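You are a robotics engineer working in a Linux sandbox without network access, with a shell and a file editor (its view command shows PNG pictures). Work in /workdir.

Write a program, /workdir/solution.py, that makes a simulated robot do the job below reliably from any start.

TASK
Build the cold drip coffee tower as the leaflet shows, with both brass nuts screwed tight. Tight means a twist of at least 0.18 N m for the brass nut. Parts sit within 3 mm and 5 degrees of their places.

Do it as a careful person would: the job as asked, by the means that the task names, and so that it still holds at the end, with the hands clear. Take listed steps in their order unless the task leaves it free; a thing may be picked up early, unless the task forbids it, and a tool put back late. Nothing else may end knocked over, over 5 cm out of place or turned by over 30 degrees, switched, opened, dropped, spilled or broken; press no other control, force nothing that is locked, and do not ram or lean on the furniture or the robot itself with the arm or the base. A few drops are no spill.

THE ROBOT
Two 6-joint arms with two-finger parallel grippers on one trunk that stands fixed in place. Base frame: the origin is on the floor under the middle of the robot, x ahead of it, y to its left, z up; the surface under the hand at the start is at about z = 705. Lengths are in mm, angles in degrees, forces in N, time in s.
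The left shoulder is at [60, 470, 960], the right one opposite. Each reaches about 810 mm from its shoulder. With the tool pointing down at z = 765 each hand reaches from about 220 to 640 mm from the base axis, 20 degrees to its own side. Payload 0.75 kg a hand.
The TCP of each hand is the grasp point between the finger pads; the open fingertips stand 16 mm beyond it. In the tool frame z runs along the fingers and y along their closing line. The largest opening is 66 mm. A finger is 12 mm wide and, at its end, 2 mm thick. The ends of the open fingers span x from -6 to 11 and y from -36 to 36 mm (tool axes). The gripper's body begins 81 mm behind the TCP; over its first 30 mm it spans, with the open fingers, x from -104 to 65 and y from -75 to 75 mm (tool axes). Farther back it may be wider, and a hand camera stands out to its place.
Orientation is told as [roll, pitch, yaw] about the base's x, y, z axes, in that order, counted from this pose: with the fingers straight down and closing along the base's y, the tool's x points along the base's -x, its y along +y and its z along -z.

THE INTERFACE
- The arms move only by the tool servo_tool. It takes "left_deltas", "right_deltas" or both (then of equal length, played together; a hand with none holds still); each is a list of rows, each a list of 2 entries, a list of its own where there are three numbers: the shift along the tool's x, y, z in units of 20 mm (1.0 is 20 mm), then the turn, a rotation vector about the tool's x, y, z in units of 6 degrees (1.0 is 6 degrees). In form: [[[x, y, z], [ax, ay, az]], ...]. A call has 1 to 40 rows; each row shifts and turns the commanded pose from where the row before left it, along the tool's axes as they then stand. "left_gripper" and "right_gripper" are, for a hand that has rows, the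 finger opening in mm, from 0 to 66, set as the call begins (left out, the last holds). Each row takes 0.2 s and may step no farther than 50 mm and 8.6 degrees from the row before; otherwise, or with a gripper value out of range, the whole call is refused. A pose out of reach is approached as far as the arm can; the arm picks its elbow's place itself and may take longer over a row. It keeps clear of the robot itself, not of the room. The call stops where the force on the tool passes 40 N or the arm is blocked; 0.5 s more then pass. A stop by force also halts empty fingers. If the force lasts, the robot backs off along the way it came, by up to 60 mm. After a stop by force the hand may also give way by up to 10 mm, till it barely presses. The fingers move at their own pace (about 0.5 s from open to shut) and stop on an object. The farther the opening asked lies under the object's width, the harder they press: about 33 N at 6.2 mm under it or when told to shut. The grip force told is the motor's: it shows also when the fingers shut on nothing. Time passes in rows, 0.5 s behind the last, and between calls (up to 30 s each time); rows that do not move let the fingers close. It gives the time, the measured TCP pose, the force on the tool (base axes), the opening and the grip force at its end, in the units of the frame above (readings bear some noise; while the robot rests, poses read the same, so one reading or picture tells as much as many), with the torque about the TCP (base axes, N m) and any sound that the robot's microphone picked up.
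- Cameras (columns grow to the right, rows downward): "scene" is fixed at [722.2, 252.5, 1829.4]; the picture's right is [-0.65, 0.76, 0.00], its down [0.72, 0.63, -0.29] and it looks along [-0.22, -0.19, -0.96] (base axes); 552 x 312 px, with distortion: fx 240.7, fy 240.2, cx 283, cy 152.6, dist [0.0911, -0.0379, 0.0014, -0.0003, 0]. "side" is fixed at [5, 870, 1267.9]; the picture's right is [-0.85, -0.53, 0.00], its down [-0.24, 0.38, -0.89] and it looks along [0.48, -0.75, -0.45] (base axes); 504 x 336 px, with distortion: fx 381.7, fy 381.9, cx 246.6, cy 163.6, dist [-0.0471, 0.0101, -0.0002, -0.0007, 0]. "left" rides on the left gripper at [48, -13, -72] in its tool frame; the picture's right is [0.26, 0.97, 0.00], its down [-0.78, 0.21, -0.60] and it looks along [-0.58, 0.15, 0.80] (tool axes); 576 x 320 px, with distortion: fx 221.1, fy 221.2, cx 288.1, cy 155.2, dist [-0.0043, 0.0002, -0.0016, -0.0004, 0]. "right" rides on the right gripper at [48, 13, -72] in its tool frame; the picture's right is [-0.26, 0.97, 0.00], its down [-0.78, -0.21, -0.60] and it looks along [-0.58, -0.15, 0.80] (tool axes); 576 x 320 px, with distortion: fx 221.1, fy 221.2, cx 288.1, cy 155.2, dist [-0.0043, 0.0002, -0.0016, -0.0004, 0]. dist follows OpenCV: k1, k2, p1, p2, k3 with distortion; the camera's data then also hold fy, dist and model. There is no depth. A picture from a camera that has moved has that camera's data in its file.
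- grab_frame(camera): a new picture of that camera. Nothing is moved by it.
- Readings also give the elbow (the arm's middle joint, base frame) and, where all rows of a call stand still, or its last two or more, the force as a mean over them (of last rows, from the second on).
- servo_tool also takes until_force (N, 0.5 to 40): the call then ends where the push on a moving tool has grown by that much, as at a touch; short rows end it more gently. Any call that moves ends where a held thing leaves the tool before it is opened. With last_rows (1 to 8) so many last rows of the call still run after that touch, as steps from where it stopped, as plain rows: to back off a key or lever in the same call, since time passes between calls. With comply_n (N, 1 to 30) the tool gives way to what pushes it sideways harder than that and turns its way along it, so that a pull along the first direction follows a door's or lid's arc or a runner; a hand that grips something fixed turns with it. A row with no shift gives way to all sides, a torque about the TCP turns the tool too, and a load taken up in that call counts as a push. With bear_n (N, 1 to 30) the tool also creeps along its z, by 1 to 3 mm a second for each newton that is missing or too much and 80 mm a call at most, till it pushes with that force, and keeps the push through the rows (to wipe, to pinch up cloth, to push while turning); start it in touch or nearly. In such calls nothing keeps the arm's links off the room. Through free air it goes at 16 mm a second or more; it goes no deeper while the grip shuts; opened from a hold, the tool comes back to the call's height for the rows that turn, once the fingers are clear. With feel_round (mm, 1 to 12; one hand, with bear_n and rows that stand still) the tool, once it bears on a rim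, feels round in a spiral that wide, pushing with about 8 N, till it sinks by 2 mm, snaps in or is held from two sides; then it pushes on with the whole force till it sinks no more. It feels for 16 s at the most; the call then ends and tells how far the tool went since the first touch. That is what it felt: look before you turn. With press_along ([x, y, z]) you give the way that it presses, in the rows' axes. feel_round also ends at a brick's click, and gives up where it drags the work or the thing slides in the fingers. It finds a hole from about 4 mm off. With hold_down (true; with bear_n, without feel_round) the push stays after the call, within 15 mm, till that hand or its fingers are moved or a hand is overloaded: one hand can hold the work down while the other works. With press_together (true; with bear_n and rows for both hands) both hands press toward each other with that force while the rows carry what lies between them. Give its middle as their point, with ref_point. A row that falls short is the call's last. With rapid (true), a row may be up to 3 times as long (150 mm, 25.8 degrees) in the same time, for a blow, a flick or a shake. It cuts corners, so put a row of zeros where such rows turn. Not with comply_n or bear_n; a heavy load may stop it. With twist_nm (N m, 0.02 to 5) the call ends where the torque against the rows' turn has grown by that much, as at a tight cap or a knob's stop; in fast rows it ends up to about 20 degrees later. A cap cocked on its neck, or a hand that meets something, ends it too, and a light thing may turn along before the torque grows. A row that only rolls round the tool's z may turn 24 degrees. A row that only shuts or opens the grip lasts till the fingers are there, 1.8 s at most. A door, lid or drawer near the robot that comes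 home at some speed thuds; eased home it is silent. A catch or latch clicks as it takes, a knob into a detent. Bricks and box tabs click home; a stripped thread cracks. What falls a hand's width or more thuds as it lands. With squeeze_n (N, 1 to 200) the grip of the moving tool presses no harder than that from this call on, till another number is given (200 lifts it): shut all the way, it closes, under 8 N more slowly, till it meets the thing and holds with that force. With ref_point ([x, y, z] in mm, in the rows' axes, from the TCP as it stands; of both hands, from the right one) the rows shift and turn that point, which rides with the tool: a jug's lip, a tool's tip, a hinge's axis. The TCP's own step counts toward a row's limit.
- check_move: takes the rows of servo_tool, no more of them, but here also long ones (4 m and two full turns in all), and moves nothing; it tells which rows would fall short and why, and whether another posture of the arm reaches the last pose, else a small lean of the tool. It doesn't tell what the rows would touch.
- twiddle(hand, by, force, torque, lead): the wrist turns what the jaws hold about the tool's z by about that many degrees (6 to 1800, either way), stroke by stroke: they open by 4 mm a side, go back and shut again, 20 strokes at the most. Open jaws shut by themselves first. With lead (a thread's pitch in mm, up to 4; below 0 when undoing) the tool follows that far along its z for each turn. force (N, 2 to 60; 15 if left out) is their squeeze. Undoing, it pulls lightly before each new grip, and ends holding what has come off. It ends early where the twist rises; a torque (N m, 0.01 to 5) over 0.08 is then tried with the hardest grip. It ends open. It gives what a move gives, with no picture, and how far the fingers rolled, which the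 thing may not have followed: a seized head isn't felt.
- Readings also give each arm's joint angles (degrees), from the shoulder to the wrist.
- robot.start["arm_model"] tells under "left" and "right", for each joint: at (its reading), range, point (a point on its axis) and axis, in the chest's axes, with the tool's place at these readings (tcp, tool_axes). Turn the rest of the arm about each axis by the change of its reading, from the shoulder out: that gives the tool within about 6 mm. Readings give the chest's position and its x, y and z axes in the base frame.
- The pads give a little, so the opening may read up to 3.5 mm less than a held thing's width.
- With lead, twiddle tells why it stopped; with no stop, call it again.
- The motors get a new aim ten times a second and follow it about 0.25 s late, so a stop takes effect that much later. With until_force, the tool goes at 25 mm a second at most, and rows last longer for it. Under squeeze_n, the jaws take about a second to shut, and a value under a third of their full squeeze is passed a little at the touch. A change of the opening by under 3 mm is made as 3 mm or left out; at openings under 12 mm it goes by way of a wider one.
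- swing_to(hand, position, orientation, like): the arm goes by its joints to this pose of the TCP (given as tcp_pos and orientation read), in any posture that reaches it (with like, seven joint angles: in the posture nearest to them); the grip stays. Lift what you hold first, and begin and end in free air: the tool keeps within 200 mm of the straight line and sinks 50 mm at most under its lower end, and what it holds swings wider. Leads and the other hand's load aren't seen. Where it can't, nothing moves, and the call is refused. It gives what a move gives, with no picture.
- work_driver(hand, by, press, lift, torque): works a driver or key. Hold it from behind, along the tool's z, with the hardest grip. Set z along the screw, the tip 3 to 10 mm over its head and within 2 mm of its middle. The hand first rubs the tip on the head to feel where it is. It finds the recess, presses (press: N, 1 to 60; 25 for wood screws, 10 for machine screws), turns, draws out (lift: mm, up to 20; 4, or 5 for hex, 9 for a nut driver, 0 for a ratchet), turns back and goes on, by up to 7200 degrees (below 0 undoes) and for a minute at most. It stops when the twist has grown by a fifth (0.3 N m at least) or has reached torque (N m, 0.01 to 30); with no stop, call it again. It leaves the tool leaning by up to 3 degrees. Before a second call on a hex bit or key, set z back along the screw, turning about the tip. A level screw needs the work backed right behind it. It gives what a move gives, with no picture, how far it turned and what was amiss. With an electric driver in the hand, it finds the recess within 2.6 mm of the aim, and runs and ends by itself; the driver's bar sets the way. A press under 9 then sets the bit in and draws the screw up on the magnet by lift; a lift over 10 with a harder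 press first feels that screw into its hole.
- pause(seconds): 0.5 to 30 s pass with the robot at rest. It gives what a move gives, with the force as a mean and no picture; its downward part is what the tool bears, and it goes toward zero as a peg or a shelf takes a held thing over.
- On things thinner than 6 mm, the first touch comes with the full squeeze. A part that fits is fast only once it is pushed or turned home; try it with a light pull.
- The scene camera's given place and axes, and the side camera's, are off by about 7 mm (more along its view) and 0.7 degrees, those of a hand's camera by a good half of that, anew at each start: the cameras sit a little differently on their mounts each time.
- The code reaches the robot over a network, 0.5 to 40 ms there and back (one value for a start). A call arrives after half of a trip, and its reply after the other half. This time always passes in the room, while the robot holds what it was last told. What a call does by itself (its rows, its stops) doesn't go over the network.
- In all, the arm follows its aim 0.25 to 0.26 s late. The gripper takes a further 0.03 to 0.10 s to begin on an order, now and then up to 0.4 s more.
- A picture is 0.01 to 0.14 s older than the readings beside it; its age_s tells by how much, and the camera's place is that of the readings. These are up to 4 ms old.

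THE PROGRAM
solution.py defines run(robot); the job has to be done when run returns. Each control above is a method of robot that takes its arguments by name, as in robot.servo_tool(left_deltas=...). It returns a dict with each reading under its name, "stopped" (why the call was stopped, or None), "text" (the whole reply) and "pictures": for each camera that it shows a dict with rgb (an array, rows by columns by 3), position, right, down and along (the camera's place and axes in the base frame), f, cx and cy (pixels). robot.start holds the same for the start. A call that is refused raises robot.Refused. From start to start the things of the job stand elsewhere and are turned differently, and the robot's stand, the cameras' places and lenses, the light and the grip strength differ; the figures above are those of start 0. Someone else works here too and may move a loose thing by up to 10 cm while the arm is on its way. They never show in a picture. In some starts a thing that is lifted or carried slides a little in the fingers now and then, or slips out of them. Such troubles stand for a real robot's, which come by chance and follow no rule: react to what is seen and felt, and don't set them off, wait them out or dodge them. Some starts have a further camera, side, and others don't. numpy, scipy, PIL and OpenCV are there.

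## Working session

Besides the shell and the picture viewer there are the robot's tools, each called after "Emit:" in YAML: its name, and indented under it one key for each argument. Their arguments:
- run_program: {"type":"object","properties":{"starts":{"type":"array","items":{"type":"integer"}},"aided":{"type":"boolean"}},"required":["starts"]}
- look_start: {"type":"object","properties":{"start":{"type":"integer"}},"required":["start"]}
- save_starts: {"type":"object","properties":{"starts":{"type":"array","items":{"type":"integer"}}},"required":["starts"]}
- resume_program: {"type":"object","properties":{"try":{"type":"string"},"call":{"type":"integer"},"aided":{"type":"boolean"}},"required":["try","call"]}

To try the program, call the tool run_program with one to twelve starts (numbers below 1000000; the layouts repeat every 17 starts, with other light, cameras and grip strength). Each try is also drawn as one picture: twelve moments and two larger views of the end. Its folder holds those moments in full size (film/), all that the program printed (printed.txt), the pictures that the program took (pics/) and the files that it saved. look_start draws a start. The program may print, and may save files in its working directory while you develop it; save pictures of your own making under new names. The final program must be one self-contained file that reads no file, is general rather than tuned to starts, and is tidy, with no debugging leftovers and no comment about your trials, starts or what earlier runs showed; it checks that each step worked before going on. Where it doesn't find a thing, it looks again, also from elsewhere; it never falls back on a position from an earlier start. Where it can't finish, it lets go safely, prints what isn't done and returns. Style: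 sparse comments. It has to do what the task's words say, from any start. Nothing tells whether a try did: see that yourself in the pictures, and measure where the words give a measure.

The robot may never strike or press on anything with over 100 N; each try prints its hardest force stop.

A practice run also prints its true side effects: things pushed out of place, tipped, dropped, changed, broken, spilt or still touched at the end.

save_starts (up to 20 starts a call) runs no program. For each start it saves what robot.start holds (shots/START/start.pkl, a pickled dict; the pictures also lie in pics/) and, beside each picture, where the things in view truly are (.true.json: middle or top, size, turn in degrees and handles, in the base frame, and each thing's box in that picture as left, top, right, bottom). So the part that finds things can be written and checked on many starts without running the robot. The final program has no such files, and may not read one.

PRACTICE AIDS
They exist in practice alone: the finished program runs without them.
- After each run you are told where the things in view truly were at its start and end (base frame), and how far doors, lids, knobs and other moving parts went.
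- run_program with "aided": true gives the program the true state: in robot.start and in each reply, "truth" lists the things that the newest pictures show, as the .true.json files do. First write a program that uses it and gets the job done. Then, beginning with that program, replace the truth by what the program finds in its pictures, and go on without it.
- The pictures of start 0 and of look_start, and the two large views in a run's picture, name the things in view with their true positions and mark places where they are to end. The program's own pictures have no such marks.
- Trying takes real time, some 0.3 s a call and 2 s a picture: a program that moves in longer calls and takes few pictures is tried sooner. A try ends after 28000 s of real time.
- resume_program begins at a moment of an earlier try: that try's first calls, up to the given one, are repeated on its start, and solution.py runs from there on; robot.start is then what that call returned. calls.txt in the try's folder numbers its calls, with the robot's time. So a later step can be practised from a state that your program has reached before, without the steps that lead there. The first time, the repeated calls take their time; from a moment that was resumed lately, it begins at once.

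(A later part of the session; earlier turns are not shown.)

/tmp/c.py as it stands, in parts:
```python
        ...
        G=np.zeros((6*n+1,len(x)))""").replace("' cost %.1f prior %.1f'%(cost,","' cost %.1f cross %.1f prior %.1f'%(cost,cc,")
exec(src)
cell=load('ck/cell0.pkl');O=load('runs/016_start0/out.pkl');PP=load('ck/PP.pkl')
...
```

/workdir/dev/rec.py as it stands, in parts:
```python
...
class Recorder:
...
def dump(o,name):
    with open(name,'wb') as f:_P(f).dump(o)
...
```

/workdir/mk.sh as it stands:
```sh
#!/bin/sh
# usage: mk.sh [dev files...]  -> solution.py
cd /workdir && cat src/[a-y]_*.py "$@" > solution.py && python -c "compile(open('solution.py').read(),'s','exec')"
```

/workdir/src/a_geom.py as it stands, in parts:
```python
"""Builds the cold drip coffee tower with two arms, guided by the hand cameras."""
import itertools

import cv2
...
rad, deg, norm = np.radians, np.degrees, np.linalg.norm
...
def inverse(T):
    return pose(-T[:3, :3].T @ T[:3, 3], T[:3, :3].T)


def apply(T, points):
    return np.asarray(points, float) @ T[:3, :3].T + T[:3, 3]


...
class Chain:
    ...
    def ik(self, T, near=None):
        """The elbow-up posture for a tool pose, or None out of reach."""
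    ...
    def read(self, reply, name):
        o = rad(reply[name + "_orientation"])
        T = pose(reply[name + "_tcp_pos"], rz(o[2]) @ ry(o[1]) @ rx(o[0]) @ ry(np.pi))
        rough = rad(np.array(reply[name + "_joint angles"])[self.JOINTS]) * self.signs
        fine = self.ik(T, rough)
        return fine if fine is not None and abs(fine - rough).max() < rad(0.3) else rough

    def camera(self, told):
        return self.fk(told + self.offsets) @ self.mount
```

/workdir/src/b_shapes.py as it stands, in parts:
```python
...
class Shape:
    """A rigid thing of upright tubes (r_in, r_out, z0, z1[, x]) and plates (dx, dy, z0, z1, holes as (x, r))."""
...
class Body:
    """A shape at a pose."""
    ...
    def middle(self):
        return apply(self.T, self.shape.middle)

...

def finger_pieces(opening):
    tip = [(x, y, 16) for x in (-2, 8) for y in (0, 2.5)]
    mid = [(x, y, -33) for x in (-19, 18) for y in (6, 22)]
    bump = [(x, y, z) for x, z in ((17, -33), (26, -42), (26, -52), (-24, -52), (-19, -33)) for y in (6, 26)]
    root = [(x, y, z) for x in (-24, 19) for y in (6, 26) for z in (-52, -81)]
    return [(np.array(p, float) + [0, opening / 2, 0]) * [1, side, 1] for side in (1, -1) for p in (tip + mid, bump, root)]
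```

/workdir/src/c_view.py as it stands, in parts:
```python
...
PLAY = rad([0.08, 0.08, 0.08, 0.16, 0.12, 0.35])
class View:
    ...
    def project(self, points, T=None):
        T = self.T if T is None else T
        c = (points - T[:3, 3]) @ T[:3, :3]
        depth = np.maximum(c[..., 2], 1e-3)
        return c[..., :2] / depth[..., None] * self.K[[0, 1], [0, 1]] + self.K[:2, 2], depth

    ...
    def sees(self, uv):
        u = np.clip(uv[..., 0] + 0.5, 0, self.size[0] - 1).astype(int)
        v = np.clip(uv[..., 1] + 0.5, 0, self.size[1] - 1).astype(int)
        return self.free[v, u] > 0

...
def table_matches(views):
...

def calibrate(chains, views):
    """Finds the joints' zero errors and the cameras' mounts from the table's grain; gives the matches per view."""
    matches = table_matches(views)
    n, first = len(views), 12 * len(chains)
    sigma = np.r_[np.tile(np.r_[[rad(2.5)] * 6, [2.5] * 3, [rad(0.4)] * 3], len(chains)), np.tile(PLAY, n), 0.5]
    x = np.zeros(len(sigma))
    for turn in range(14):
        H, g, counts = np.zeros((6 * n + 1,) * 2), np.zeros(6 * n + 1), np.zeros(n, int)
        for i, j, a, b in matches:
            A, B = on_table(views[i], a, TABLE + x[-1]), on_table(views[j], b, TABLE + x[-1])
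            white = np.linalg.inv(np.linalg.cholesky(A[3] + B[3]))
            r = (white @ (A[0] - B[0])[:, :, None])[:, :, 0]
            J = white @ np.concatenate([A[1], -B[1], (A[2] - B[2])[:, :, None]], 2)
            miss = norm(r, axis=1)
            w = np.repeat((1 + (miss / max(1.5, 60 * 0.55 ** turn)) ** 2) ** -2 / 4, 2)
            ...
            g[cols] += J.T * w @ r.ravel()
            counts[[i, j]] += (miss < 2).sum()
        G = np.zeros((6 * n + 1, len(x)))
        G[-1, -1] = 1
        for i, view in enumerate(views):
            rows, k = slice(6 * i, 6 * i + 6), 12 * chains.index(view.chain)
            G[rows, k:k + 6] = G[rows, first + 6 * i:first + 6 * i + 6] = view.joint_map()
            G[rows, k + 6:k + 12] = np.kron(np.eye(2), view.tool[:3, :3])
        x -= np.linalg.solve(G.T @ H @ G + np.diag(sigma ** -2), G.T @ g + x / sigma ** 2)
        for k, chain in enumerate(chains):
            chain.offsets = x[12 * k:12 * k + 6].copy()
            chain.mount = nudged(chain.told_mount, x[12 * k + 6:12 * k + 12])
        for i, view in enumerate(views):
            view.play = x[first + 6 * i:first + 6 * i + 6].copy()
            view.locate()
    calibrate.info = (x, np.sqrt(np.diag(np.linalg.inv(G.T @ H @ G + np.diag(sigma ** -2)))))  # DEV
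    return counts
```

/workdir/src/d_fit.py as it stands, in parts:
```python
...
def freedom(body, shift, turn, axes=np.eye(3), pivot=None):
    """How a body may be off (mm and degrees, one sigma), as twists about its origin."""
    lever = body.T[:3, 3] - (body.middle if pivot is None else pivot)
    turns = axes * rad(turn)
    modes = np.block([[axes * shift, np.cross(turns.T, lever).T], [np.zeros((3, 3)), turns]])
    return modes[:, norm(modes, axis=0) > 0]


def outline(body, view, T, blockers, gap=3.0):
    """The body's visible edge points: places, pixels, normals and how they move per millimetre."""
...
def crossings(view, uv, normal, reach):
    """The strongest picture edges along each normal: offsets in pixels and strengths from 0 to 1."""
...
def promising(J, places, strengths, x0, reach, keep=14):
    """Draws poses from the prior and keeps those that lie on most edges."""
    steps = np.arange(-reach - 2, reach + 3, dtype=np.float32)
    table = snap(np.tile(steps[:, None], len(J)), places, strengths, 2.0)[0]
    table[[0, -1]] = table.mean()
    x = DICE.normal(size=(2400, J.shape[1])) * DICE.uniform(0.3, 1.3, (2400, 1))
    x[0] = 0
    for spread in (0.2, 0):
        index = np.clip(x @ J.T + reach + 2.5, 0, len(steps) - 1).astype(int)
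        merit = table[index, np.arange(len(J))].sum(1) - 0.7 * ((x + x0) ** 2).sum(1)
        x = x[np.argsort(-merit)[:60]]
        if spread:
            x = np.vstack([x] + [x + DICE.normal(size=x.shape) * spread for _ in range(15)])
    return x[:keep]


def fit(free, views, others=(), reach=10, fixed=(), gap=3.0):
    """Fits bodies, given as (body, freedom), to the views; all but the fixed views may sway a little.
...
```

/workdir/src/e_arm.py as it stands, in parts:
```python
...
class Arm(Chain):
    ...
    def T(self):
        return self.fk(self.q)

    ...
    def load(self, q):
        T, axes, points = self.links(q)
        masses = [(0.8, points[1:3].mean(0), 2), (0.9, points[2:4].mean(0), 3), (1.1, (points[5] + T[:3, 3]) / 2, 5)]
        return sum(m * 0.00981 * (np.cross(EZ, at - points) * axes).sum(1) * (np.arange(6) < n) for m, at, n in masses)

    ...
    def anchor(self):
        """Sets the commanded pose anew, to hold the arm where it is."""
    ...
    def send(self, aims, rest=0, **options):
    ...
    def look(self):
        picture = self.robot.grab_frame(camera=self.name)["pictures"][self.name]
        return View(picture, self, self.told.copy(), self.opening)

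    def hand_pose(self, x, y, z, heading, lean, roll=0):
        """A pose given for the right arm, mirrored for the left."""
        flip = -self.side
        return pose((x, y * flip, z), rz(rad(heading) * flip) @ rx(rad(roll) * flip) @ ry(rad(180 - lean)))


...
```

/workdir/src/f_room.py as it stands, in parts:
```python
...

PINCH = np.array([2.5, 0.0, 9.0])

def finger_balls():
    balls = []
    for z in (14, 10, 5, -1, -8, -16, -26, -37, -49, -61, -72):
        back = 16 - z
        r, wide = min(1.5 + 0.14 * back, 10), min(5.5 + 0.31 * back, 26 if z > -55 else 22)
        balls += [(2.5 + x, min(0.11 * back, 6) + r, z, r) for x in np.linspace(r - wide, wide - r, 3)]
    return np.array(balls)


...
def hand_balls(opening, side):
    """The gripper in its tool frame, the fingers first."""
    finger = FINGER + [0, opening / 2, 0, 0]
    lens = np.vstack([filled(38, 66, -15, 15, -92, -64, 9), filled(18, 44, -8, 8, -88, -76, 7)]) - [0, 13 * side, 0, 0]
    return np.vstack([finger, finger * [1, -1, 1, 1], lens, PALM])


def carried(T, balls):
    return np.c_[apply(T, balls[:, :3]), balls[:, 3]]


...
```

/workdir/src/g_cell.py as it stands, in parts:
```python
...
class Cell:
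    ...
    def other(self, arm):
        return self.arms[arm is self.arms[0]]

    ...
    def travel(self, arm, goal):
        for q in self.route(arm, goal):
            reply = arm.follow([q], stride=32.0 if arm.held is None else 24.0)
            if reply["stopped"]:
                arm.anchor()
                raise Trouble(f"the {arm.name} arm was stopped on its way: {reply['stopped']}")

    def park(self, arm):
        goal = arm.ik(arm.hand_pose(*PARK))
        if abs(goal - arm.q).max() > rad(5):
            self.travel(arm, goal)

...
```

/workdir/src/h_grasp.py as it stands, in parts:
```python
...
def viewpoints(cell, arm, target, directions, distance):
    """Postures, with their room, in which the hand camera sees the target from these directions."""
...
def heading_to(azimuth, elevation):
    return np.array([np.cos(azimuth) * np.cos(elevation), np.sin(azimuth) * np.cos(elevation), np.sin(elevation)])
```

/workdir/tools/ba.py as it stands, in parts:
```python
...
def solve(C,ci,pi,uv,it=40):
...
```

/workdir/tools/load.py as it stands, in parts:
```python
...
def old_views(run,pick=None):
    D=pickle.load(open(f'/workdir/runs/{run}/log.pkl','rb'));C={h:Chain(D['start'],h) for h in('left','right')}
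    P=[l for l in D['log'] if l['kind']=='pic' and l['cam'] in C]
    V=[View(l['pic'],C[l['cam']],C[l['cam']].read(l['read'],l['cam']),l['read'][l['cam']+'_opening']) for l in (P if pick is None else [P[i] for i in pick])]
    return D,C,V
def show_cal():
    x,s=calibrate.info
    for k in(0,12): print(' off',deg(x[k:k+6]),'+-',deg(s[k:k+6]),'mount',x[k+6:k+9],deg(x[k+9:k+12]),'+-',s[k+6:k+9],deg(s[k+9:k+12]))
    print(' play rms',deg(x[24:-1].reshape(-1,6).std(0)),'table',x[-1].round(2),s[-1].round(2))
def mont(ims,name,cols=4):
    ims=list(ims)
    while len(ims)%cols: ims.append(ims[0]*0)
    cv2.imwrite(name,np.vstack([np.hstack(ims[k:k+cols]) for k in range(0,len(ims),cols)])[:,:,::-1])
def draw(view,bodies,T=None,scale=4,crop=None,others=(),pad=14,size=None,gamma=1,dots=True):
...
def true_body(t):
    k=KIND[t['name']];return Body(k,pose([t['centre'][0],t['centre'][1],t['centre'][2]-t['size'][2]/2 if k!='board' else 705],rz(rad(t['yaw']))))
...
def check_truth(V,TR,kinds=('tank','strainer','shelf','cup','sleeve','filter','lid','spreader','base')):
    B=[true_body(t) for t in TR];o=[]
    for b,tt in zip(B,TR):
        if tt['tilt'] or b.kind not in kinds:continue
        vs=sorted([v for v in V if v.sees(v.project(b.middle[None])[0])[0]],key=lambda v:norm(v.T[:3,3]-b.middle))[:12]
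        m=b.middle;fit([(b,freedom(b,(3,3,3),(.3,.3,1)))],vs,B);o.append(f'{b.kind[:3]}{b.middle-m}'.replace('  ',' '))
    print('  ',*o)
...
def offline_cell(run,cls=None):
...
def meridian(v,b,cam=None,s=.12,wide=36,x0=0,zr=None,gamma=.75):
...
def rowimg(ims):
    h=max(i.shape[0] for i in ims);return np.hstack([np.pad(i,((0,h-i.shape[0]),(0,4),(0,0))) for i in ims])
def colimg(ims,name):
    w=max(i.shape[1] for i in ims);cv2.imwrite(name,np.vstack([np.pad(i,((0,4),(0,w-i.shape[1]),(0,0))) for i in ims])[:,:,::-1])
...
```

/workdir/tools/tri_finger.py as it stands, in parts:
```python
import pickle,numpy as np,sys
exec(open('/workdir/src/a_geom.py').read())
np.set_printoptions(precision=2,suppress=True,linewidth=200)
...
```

View /workdir/v/a.png

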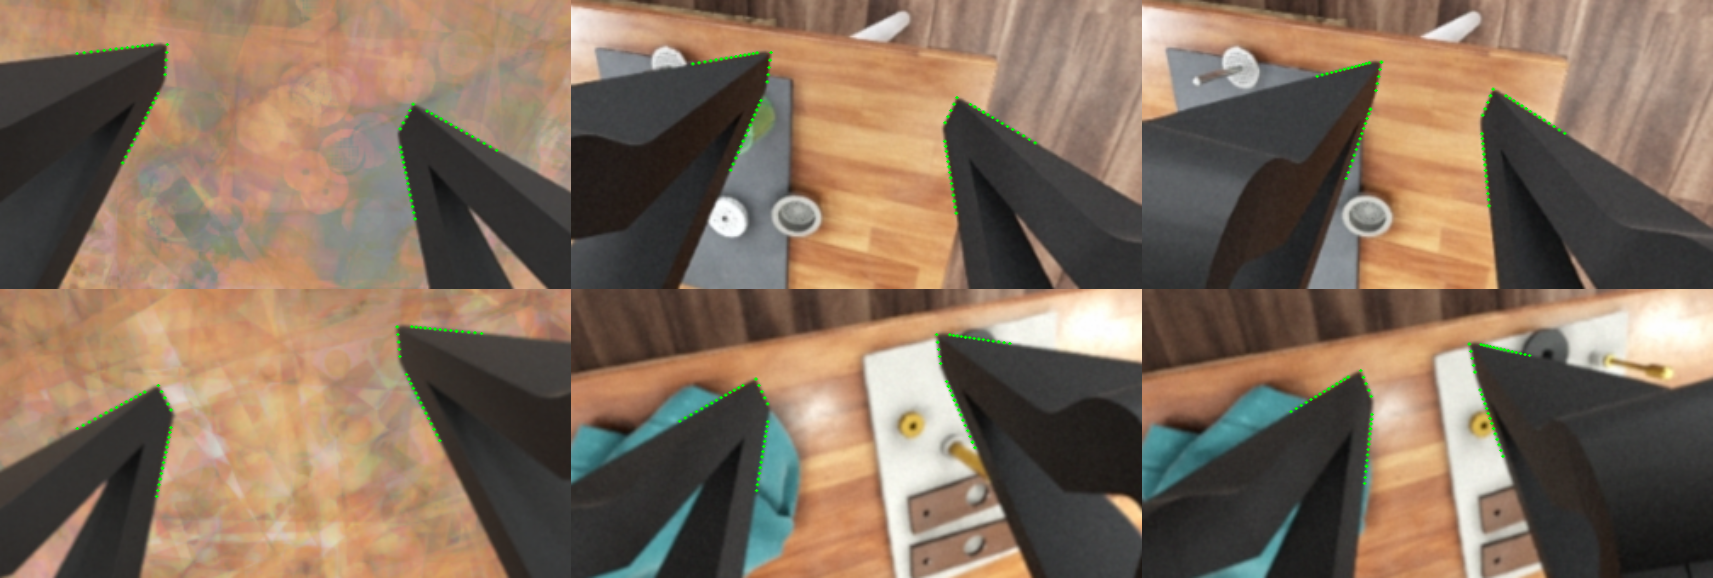

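```bash
cd /workdir && python - <<'E'
s=open('src/a_geom.py').read()
s=s.replace("import itertools\n","import copy\nimport itertools\n");open('src/a_geom.py','w').write(s)
s=open('src/b_shapes.py').read()
s=s.replace('''def finger_pieces(opening):
    tip = [(x, y, 16) for x in (-2, 8) for y in (0, 2.5)]''','''FINGER_EDGES = np.array([[(12.21, 11.32, -5.81), (8.19, 2.95, 13.77)], [(7.59, 0.16, 17.16), (-0.64, 0.07, 16.86)],
                         [(-3.91, 0.46, 12.47), (-10.96, 2.38, -7.68)]])


def finger_pieces(opening):
    tip = [(x, y, 17) for x in (-2, 8) for y in (0, 2.5)]''')
open('src/b_shapes.py','w').write(s)
s=open('src/c_view.py').read()
s=s.replace('''def calibrate(chains, views):
    """Finds the joints' zero errors and the cameras' mounts from the table's grain; gives the matches per view."""
    matches = table_matches(views)
''','''def own_fingers(views):
    """The median of one camera's pictures, in which only its fingers stay sharp, and their edges."""
    view = copy.copy(views[0])
    view.smooth, view.free = np.median([v.smooth for v in views], axis=0), np.ones_like(view.free)
    edges = FINGER_EDGES + [0, view.opening / 2, 0]
    return view, Body("fingers", np.eye(4), Shape(wires=np.vstack([edges, edges * [1, -1, 1]])))


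def finger_terms(view, fingers, reach):
    """The normal equations that the fingers' edges give for the camera's mount."""
    mount = view.chain.mount
    points, uv, normal, slope = outline(fingers, view, mount, [])
    places, strengths = crossings(view, uv, normal, reach)
    J = np.c_[slope, np.cross(points - mount[:3, 3], slope)]
    w = 2 * strengths[:, 0] / (1 + (4 * places[:, 0] / reach) ** 2)
    return J.T * w @ J, J.T * w @ places[:, 0]


def calibrate(chains, views):
    """Finds the joints' zero errors and the cameras' mounts from the table's grain; gives the matches per view."""
    matches = table_matches(views)
    fingers = [own_fingers([v for v in views if v.chain is chain]) for chain in chains]
''')
s=s.replace('''        x -= np.linalg.solve(G.T @ H @ G + np.diag(sigma ** -2), G.T @ g + x / sigma ** 2)
''','''        H, g = G.T @ H @ G + np.diag(sigma ** -2), G.T @ g + x / sigma ** 2
        for k, own in enumerate(fingers if turn > 7 else []):
            mount = slice(12 * k + 6, 12 * k + 12)
            terms = finger_terms(*own, max(3, 42 - 3.5 * turn))
            H[mount, mount] += terms[0]
            g[mount] += terms[1]
        x -= np.linalg.solve(H, g)
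''').replace("np.linalg.inv(G.T @ H @ G + np.diag(sigma ** -2))","np.linalg.inv(H)").replace("range(14)","range(15)").replace("[2.5] * 3, [rad(0.4)]","[3.0] * 3, [rad(0.4)]")
open('src/c_view.py','w').write(s)
E
cat > /tmp/a.py <<'E'
exec(open('tools/load.py').read())
for s in range(5,-1,-1):
    cell,TR=offline_cell(f'012_start{s}')
    if s<2:show_cal()
    check_truth(cell.views,TR)
PP=load('ck/PP.pkl')
for k,pairs in PP.items():
    P=[]
    for v,b in pairs:
        rel=inverse(v.T)@b.T;a=cell.arms[v.chain.name=='right'];P.append(apply(a.camera(v.told)@rel,b.shape.middle))
    print(k,P[0]-P[1],*[p-P[2] for p in P[3:]])
cell.things=[true_body(t) for t in TR]
for b,t in zip(cell.things,TR):
    vs=sorted([v for v in cell.views if v.sees(v.project(b.middle[None])[0])[0]],key=lambda v:norm(v.T[:3,3]-b.middle))[:12]
    for _ in(0,1):fit([(b,freedom(b,(4,4,2),(10,10,1) if t['tilt'] else (.3,.3,1)))],vs,cell.things)
dump(cell,'ck/cell0.pkl')
E
python /tmp/a.py
```

```text
   str[ 0.03 0.5 -0.11] cup[ 0.93 1.47 -1.31] fil[ 0.96 0.95 -1.91] spr[ 0.02 0.35 -0.9 ] tan[ 1.22 0.47 -1.92] lid[-0.69 0.75 -4.73] she[ 2.03 0.99 -3.54] sle[ 0.12 0.78 -2.44] she[ 0.19 0.54 -1.54] sle[ 0.03 0.33 -2.68] bas[0.91 0.85 1.13]
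   cup[-3.97 2.51 -1.52] fil[-4.81 1.28 -2.82] tan[-2.52 1.95 -0.4 ] she[ 1.93 4.21 -1.96] sle[ 1.56 2.18 -2.39] she[ 3.25 3.13 -1.43] sle[ 3.24 1.9 -2.38] bas[0.24 3.59 3.04]
   str[-3.43 2.47 -1.61] cup[-2.42 1.68 -2.31] fil[-2.64 1.49 -2.51] tan[-0.19 3.91 -2.4 ] she[ 0.83 4.1 -1.52] sle[ 0.58 2.55 -1.52] she[ 1.06 3.74 -0.3 ] sle[ 1.12 2.59 -1.87] bas[-0.25 3.58 3.02]
   str[-3.51 4.23 -1.88] cup[-1.28 4.63 -3.85] fil[-2.9  3.9 -2.33] spr[-3.5  3.88 -1.18] tan[-1.11 4.86 -2.58] lid[-0.21 5.02 -3.85] she[ 2.36 6.74 -4.22] sle[-0.57 5.22 -1.27] she[-1.05 5.3 -0.66] sle[-0.21 5.16 -1.22] bas[-0.12 6.4 -0.6 ]
 off [-0.53  0.13 -0.03  0.9   1.45  1.03] +- [0.1  0.14 0.19 0.09 0.12 0.19] mount [0.97 1.15 1.25] [-0.04 -0.28  0.36] +- [0.11 0.2  0.2 ] [0.07 0.07 0.1 ]
 off [-0.32 -0.17  0.19  0.62  2.64 -3.61] +- [0.08 0.11 0.17 0.06 0.12 0.16] mount [-2.36  5.07  4.49] [-0.28 -0.41 -0.13] +- [0.09 0.15 0.18] [0.06 0.05 0.09]
 play rms [0.02 0.02 0.02 0.07 0.03 0.08] table 0.12 0.43
   str[-4.6 -0.6 -0.9] cup[-3.63 -0.99 -3.63] spr[-4.75 -0.19 -1.25] tan[-5.12 -0.52 -3.01] lid[-9.38 1.52 -3.51] she[-7.32 0.66 -3.37] sle[-7.2  0.36 -1.57] she[-8.44 1.38 -1.22] sle[-8.4  0.78 -1.26] bas[-5.42 -0.74 2.96]
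 off [-1.27  0.35 -0.21  1.51 -2.39 -1.12] +- [0.15 0.19 0.23 0.1  0.14 0.23] mount [ 0.79 -2.25 -0.26] [-0.16  0.17  0.07] +- [0.14 0.25 0.21] [0.1  0.08 0.11]
 off [-1.19 -0.2   0.37  1.15  1.18  1.37] +- [0.14 0.2  0.24 0.09 0.15 0.23] mount [-0.68  3.12 -2.89] [-0.02  0.07  0.07] +- [0.15 0.26 0.22] [0.1  0.08 0.11]
 play rms [0.01 0.02 0.01 0.05 0.03 0.08] table -0.01 0.47
   cup[ 6.61 -2.87 -2.82] fil[ 5.43 -2.41 -2.58] spr[ 6.34 -5.03 -1.45] tan[ 4.22 -6.86 -1.68] lid[-3.34 -1.71 -5.38] she[ 0.69 -4.82 -6.89] sle[-2.53 -3.71 -2.58] she[-3.57 -5.32 -1.86] sle[-3.51 -3.63 -3.26] bas[ 2.36 -4.99 0.36]
lid [-0.87 -1.47  0.06] [-2.61 -4.92 -0.99] [-2.   -3.35  0.83] [-3.83 -0.32  2.  ]
filter [-0.36 -0.07 -0.17] [-3.39  5.34  2.06] [-6.2   3.68  6.69] [-0.55 -2.43  4.77]
valve [ 0.53  0.88 -0.96] [-3.35 -1.45  1.46] [-5.91 -4.84  4.19] [-2.94 -0.36  3.23]
cup [0.75 0.67 0.31] [-2.82  0.1   2.43] [-2.39  0.95  5.32] [-2.78  0.22  7.81]
nut [ 0.15 -0.53 -0.43] [-0.14 -1.99  3.34] [-6.77  2.57  4.68] [1.34 1.44 4.74]
sleeve [-0.18  0.   -1.5 ] [-2.66 -2.38  0.89] [-3.86 -2.91 -2.83] [-1.01 -1.4   2.13]
strainer [-0.15 -0.07 -0.07] [-1.52 -0.41  2.32] [3.75 0.32 3.42] [-0.5  -1.75  5.84]
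shelf [-0.22  0.35 -0.04] [-3.36 -0.22 -0.13] [-2.72  0.85  1.43] [-3.27 -0.44  2.82]
spreader [ 2.05 -1.57  0.61] [-4.45  2.63  0.87] [-3.66  1.37  3.49] [-4.11  1.29  4.19]
jar [-0.07 -0.32 -0.64] [-3.4   4.55  0.87] [-4.18  5.39  2.27] [-5.31  4.76  4.13]
tank [-0.    0.17  0.1 ] [-3.26  2.27  0.58] [-4.67  5.28  1.52] [-5.26  1.58  4.18]
```

```bash
cd /workdir && sed -e 's/^for fs in.*/for fs in([1e-4]*8,[.3,.3,1,1,1]+[1e-4]*3):/' /tmp/c.py | sed 's/^exec(src)/exec(src.replace("np.tile(fs,len(chains)),0.5]","np.tile(fs,len(chains)),4]"))/' > /tmp/d.py && python /tmp/d.py
cat > /tmp/a.py <<'E'
exec(open('tools/load.py').read())
exec(open('src/c_view.py').read().replace("np.tile(PLAY, n), 0.5]","np.tile(PLAY, n), 3]"))
F0=FINGER_EDGES.copy();PP=load('ck/PP.pkl')
for d in((0,0,0),(0,0,-1),(1,0,-1),(1,0,-2)):
  FINGER_EDGES=F0+d;tb=[]
  for s in range(5,-1,-1):
    cell,TR=offline_cell(f'012_start{s}');tb.append(calibrate.info[0][-1])
  print(d,np.array(tb),calibrate.info[1][-1].round(2));R={}
  for k,pairs in PP.items():
    P=[]
    for v,b in pairs:
        rel=inverse(v.T)@b.T;a=cell.arms[v.chain.name=='right'];P.append(apply(a.camera(v.told)@rel,b.shape.middle))
    R.setdefault(pairs[0][0].chain.name,[]).append([p-P[2] for p in P[3:]])
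  for k in R:print('   ',k,*np.median(R[k],0))
  check_truth(cell.views,TR)
E
python /tmp/a.py
```

```text
 cost 719.1 cross 172.0 prior 36.4 play [0.01 0.01 0.01 0.02 0.01 0.04] table 0.14
   flex [ 0. -0.  0.  0. -0.  0.  0. -0.] +- [0. 0. 0. 0. 0. 0. 0. 0.] off [-1.32  0.71 -0.44  1.54 -2.36 -1.07] [ 2.15 -2.35 -2.47]
   flex [ 0. -0.  0. -0.  0. -0. -0.  0.] +- [0. 0. 0. 0. 0. 0. 0. 0.] off [-1.21  0.25  0.16  1.11  1.21  1.51] [ 0.79  4.04 -5.97]
 cost 716.6 cross 167.8 prior 34.1 play [0.01 0.01 0.01 0.02 0.01 0.03] table 0.16
   flex [ 0.01 -0.11  0.21  0.28 -0.09 -0.   -0.   -0.  ] +- [0.02 0.09 0.15 0.17 0.8  0.   0.   0.  ] off [-1.34  0.52  0.08  1.49 -2.32 -1.08] [ 2.14 -2.4  -1.72]
   flex [ 0.05 -0.1   0.11  0.17  0.36 -0.    0.    0.  ] +- [0.02 0.09 0.16 0.18 0.83 0.   0.   0.  ] off [-1.23 -0.43  0.93  1.13  1.16  1.48] [ 0.9   4.25 -4.98]
(0, 0, 0) [-0.02  0.81  0.34 -0.72  0.48 -0.1 ] 1.22
    right [-2.66 -2.03  0.88] [-3.87 -2.95  1.44] [-2.95 -0.4   2.82]
    left [-3.32  2.49  1.46] [-3.91  2.56  3.45] [-3.44  0.79  4.47]
   cup[ 6.63 -2.89 -2.88] fil[ 5.43 -2.41 -2.63] spr[ 6.35 -5.03 -1.5 ] tan[ 4.25 -6.91 -1.73] lid[-3.35 -1.73 -5.42] she[ 0.66 -4.83 -6.89] sle[-2.52 -3.72 -2.58] she[-3.57 -5.32 -1.89] sle[-3.47 -3.61 -3.31] bas[ 2.4 -4.89 0.22]
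(0, 0, -1) [1.04 1.9  1.38 0.39 1.71 1.04] 1.22
    right [-1.89 -0.95  0.57] [-2.93 -1.45  0.58] [-2.1   0.98  1.55]
    left [-2.94  1.15  1.23] [-3.57  1.16  2.83] [-3.02 -0.51  3.49]
   cup[ 6.42 -2.82 -1.83] fil[ 5.22 -2.32 -1.76] spr[ 6.23 -5.01 -0.65] tan[ 4.03 -6.86 -0.77] lid[-3.8 -2.13 -3.99] she[ 0.45 -4.82 -6.04] sle[-2.74 -3.79 -1.7 ] she[-3.8 -5.4 -1.03] sle[-3.75 -3.68 -2.36] bas[ 2.07 -4.94 1.41]
(1, 0, -1) [ 0.56  1.51  0.89 -0.24  1.18  0.25] 1.22
    right [-1.66  0.55  1.67] [-2.98 -0.28  0.95] [-1.31  1.42  1.41]
    left [-2.3   0.47  1.95] [-2.47  0.44  2.98] [-1.61 -0.96  3.28]
   cup[ 6.64 -2.4 -2.03] fil[ 5.34 -2.08 -2.01] spr[ 6.43 -4.55 -0.79] tan[ 4.59 -6.59 -1.24] lid[-3.35 -2.18 -4.83] she[ 0.89 -5.21 -6.35] sle[-2.29 -3.99 -2.13] she[-3.37 -5.72 -1.37] sle[-3.3 -3.97 -2.73] bas[ 2.66 -5.01 0.87]
(1, 0, -2) [1.61 2.62 1.93 0.87 2.41 1.4 ] 1.22
    right [-1.05  1.68  1.36] [-2.05  1.22 -0.06] [-0.73  2.75  0.3 ]
    left [-2.13 -0.88  1.72] [-2.12 -0.97  2.37] [-1.19 -2.26  2.32]
   cup[ 6.42 -2.34 -1.11] fil[ 5.16 -2.04 -1.14] spr[ 6.49 -4.52 -0.05] tan[ 4.33 -6.62 -0.21] lid[-3.64 -2.19 -3.89] she[ 0.64 -5.23 -5.36] sle[-2.53 -4.  -1.25] she[-3.56 -5.76 -0.5 ] sle[-3.56 -4.03 -1.83] bas[ 2.19 -5.13 1.78]
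```

```bash
cd /workdir && python - <<'E'
s=open('src/b_shapes.py').read()
a=s.index('FINGER_EDGES =');b=s.index('def finger_pieces')
s=s[:a]+'''FINGER_EDGES = np.array([[(13.01, 11.32, -7.11), (8.99, 2.95, 12.47)], [(8.39, 0.16, 15.86), (0.16, 0.07, 15.56)],
                         [(-3.11, 0.46, 11.17), (-10.16, 2.38, -8.98)]])


'''+s[b:]
s=s.replace("tip = [(x, y, 17) for x in (-2, 8) for y in (0, 2.5)]","tip = [(x, y, 16) for x in (-1.5, 9) for y in (0, 2.5)]")
open('src/b_shapes.py','w').write(s)
s=open('src/c_view.py').read()
s=s.replace("np.tile(PLAY, n), 0.5]","np.tile(PLAY, n), 3.0]")
open('src/c_view.py','w').write(s)
s=open('src/f_room.py').read()
s=s.replace("PINCH = np.array([2.5, 0.0, 9.0])","PINCH = np.array([3.0, 0.0, 9.0])").replace("(2.5 + x,","(3.5 - 0.03 * back + x,")
open('src/f_room.py','w').write(s)
E
cat > /tmp/a.py <<'E'
exec(open('tools/load.py').read())
D,C,V=old_views('004_start13');f='runs/004_start13/M.pkl'
if not os.path.exists(f):pickle.dump(table_matches(V),open(f,'wb'))
table_matches=lambda v:pickle.load(open(f,'rb'))
print(len(V),set(round(v.opening) for v in V));calibrate(list(C.values()),V);show_cal()
TR=pickle.load(open('runs/004_start13/true.pkl','rb'));TR=TR if isinstance(TR,list) else list(TR.values())
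b=[true_body(t) for t in TR if 'base' in t['name']][0]
vs=sorted([v for v in V if v.sees(v.project(b.middle[None])[0])[0] or v.sees(v.project(b.T[None,:3,3])[0])[0]],key=lambda v:norm(v.T[:3,3]-b.middle));m=b.middle
for _ in(0,1):fit([(b,freedom(b,(5,5,.3),(.2,.2,1)))],vs[:12])
print(len(vs),b.middle-m,b.score,[int(norm(v.T[:3,3]-b.middle)) for v in vs])
dump((b,vs[:12],fit.cameras),'ck/base13.pkl')
mont([draw(v,[b],T,crop=True,size=520) for v,T in zip(vs[:6],fit.cameras)],'v/a.png',3)
E
python /tmp/a.py
```

```text
81 {66}
 off [ 1.12 -0.   -0.2  -1.75  0.65  0.25] +- [0.05 0.08 0.1  0.05 0.06 0.11] mount [-1.93 -2.78 -1.17] [ 0.23 -0.17 -0.42] +- [0.08 0.13 0.18] [0.04 0.04 0.08]
 off [ 2.09 -0.46  0.95 -3.65 -3.58  2.42] +- [0.05 0.09 0.13 0.06 0.09 0.14] mount [ 1.84 -0.7  -6.49] [-0.14  0.34  0.06] +- [0.11 0.18 0.21] [0.05 0.05 0.1 ]
 play rms [0.04 0.12 0.09 0.1  0.15 0.27] table 1.2 0.5Traceback (most recent call last):
  File "/tmp/a.py", line 6, in <module>
    TR=pickle.load(open('runs/004_start13/true.pkl','rb'));TR=TR if isinstance(TR,list) else list(TR.values())
                                                                                                  ^^^^^^^^^
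AttributeError: 'tuple' object has no attribute 'values'
```

View /workdir/v/a.png

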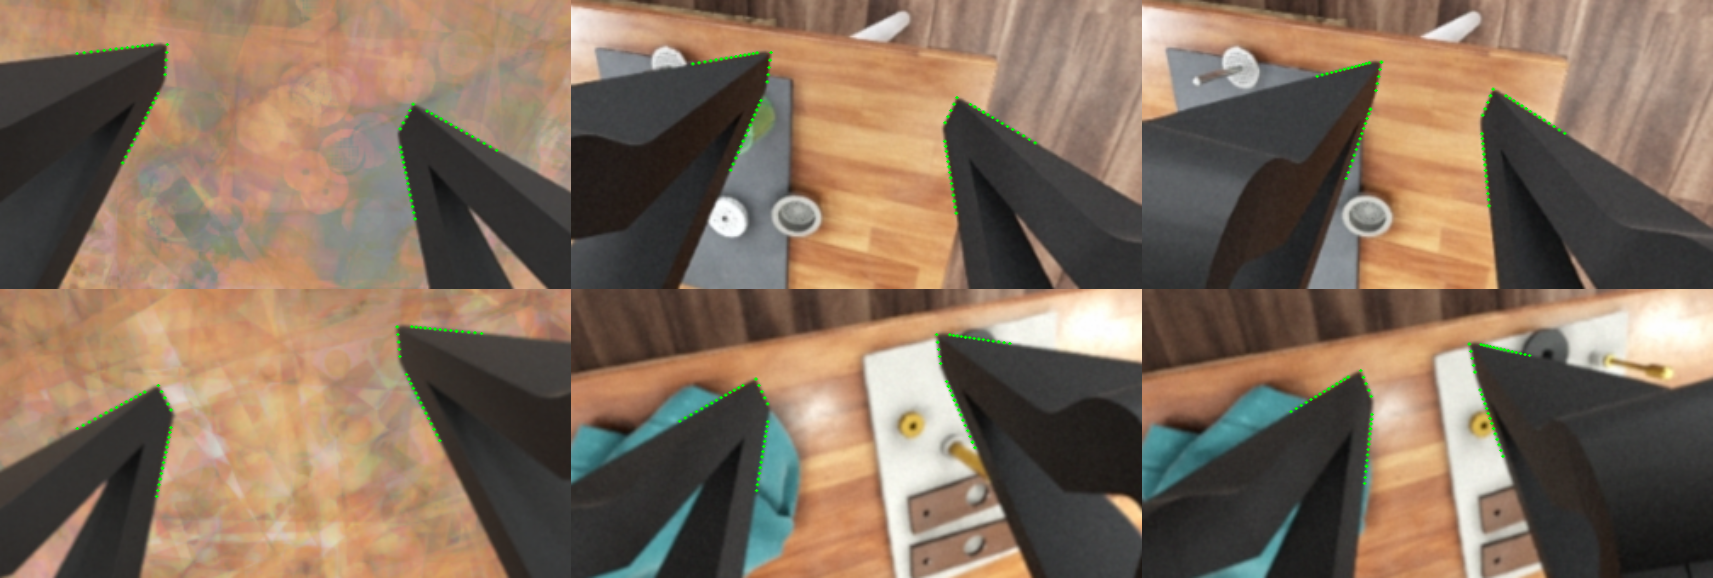

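```bash
cd /workdir && cat > tools/mkcell.py <<'E'
exec(open('tools/load.py').read())
def mk(run,out):
    cell,TR=offline_cell(run)
    cell.things=[true_body(t) for t in TR]
    for b,t in zip(cell.things,TR):
        vs=sorted([v for v in cell.views if v.sees(v.project(b.middle[None])[0])[0]],key=lambda v:norm(v.T[:3,3]-b.middle))[:12]
        for _ in(0,1):fit([(b,freedom(b,(4,4,1.5 if t['tilt'] else .4),(10,10,1) if t['tilt'] else (.2,.2,1)))],vs,cell.things)
    dump(cell,out)
if __name__=='__main__':mk('012_start0','ck/cell0.pkl')
E
python tools/mkcell.py
cat > dev/q5.py <<'E'
def run(robot):
    robot=Recorder(robot);cell=load('/workdir/ck/cell0.pkl',robot)
    L,R=cell.arms;OUT=[]
    for a in cell.arms: a.anchor()
    base=[b for b in cell.things if b.kind=='base'][0]
    def see(a,tag,p,az,el,d,slop=(0,)):
        vp=[x for x in viewpoints(cell,a,np.array(p,float),[heading_to(rad(az+s),rad(el)) for s in slop],d) if x[2]>(8 if tag!='hand' else -10)]
        if not vp: print('no view',tag,az,el);return
        q=max(vp,key=lambda x:min(x[2],20)-4*norm(x[0]-a.q))[0]
        try: cell.travel(a,q);a.send([],2);OUT.append((tag,a.look(),cell.other(a).T,cell.other(a).opening))
        except Trouble as t: print(tag,t)
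    c=base.T[:3,3]
    for a in(L,R):
        s=a.side
        see(a,'plate',c+[0,0,20],180-25*s,25,190,(0,10,-10));see(a,'plate',c+[0,0,20],180,60,170,(0,10,-10));see(a,'plate',c+[0,0,20],100*s,45,230,(0,10,-10))
        see(a,'rod',c+[0,75*s,103],160*s,15,140,(0,10,-10));see(a,'top',c+[0,75*s,215],160*s,15,125,(0,10,-10));see(a,'top',c+[0,75*s,215],120*s,45,125,(0,10,-10));see(a,'rod',c+[0,0,130],170*s,25,230,(0,10,-10))
        cell.park(a)
    see(R,'socket',[430,-250,730],150,30,160,(0,20,-20));see(R,'socket',[345,-262,730],90,30,160,(0,20,-20));cell.park(R)
    for hd in(0,90,-90):
        cell.travel(R,R.ik(R.hand_pose(330,-110,1010,hd,0)));see(L,'hand',R.T[:3,3]+[0,0,95],90,0,260,(0,))
        cell.park(L)
    dump(OUT,'out.pkl')
E
./mk.sh dev/rec.py dev/q5.py
```

```text
(no output)
```

Emit:
resume_program:
  try: "012_start0"
  call: 71

```text
start 0: the program ran to its end; ended at 276 s after 85 calls; force stops 0; side effects: none; picture: runs/017_start0/film.png
truly, at the start (base frame, mm): amber jar middle [630.0, 236.0, 745.0], turned -84.0 degrees; jar strainer middle [486.0, 442.0, 719.0], turned 34.0 degrees; grounds cup middle [365.0, 391.0, 746.0], turned 162.0 degrees; stemmed filter middle [335.0, 285.0, 747.0], turned -166.0 degrees; drip spreader middle [513.0, 351.0, 721.0], turned 73.0 degrees; water tank middle [642.0, 139.0, 742.0], turned 143.0 degrees; needle valve middle [348.0, -260.0, 764.0], turned -88.0 degrees; tank lid middle [329.0, -336.0, 721.0], turned 145.0 degrees; tower shelf middle [594.0, -335.0, 719.0], turned -93.0 degrees; brass sleeve middle [433.0, -248.0, 756.0], turned -88.0 degrees; tower shelf middle [513.0, -330.0, 719.0], turned -88.0 degrees; brass sleeve middle [436.0, -363.0, 756.0], turned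 -88.0 degrees; brass nut middle [611.0, -189.0, 713.0], turned -128.0 degrees; brass nut middle [392.0, -417.0, 722.0], turned 147.0 degrees; glassware board middle [497.0, 305.0, 709.0], turned -90.0 degrees; drip tower base middle [522.0, -10.0, 817.0], turned -90.0 degrees
truly, at the end (base frame, mm): amber jar middle [630.0, 236.0, 745.0], turned -84.0 degrees; jar strainer middle [486.0, 442.0, 719.0], turned 34.0 degrees; grounds cup middle [365.0, 391.0, 746.0], turned 162.0 degrees; stemmed filter middle [335.0, 285.0, 747.0], turned -166.0 degrees; drip spreader middle [513.0, 351.0, 721.0], turned 73.0 degrees; water tank middle [642.0, 139.0, 742.0], turned 143.0 degrees; needle valve middle [348.0, -260.0, 764.0], turned -88.0 degrees; tank lid middle [329.0, -336.0, 721.0], turned 145.0 degrees; tower shelf middle [594.0, -335.0, 719.0], turned -93.0 degrees; brass sleeve middle [433.0, -248.0, 756.0], turned -88.0 degrees; tower shelf middle [513.0, -330.0, 719.0], turned -88.0 degrees; brass sleeve middle [436.0, -363.0, 756.0], turned -88.0 degrees; brass nut middle [611.0, -189.0, 713.0], turned -128.0 degrees; brass nut middle [392.0, -417.0, 722.0], turned 147.0 degrees; drip tower base middle [522.0, -10.0, 817.0], turned -90.0 degrees; tower parts board middle [475.0, -331.0, 719.0], turned -88.0 degrees
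```

```bash
cd /workdir && cat > /tmp/a.py <<'E'
exec(open('tools/load.py').read())
O=load('runs/017_start0/out.pkl');cell=load('ck/cell0.pkl');b=[b for b in cell.things if b.kind=='base'][0]
V=[o[1] for o in O if o[0] in('plate','rod','top')];m=b.middle
for _ in(0,1):fit([(b,freedom(b,(2,2,.3),(.2,.2,.5)))],V)
print(b.middle-m,b.score,[o[0] for o in O]);cams=fit.cameras;dump((b,V,cams),'ck/base0.pkl')
im=[draw(V[k],[b],cams[k],crop=(90,0,490,260),scale=2) for k in(0,8)]
rods=[]
for k in(3,4,10,11):
    x0=-75 if k<7 else 75
    rods.append(meridian(V[k],b,cams[k],s=.1,wide=14,x0=x0,zr=(75,125) if k in(3,10) else (180,230))[0])
rods.append(draw(V[5],[b],cams[5],crop=(258,45,318,115),scale=7,dots=False))
colimg([rowimg(im),rowimg(rods),rowimg([draw(o[1],[b],crop=(190,0,400,150),scale=3,dots=False) for o in O if o[0]=='socket'])],'v/a.png')
ims=[]
for tag,v,T,op in O:
    if tag!='hand':continue
    im=cv2.resize((255*(v.rgb/255.)**.5).astype(np.uint8),None,fx=3,fy=3,interpolation=cv2.INTER_CUBIC);o=im.copy();B=carried(T,hand_balls(op,-1));uv,d=v.project(B[:,:3]);m=np.zeros(im.shape[:2],np.uint8)
    for p,r in zip(uv*3+1,B[:,3]*221*3/d):cv2.circle(m,(int(p[0]),int(p[1])),int(r),1,-1)
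    cv2.drawContours(im,cv2.findContours(m,cv2.RETR_LIST,1)[0],-1,(0,255,0),1);ims.append(im[:620,560:1160]);print(apply(inverse(T),v.T[:3,3]))
mont(ims,'v/b.png',3)
E
python /tmp/a.py
```

```text
[-0.94  0.4   0.81] 0.5205776510508017 ['plate', 'plate', 'plate', 'rod', 'top', 'top', 'rod', 'plate', 'plate', 'plate', 'rod', 'top', 'top', 'rod', 'socket', 'socket', 'hand', 'hand', 'hand']Traceback (most recent call last):
  File "/tmp/a.py", line 6, in <module>
    im=[draw(V[k],[b],cams[k],crop=(90,0,490,260),scale=2) for k in(0,8)]
        ~~~~^^^^^^^^^^^^^^^^^^^^^^^^^^^^^^^^^^^^^^^^^^^^^^
  File "<string>", line 29, in draw
cv2.error: OpenCV(4.12.0) /io/opencv/modules/imgproc/src/imgwarp.cpp:2729: error: (-215:Assertion failed) (M0.type() == CV_32F || M0.type() == CV_64F) && M0.rows == 2 && M0.cols == 3 in function 'warpAffine'
```

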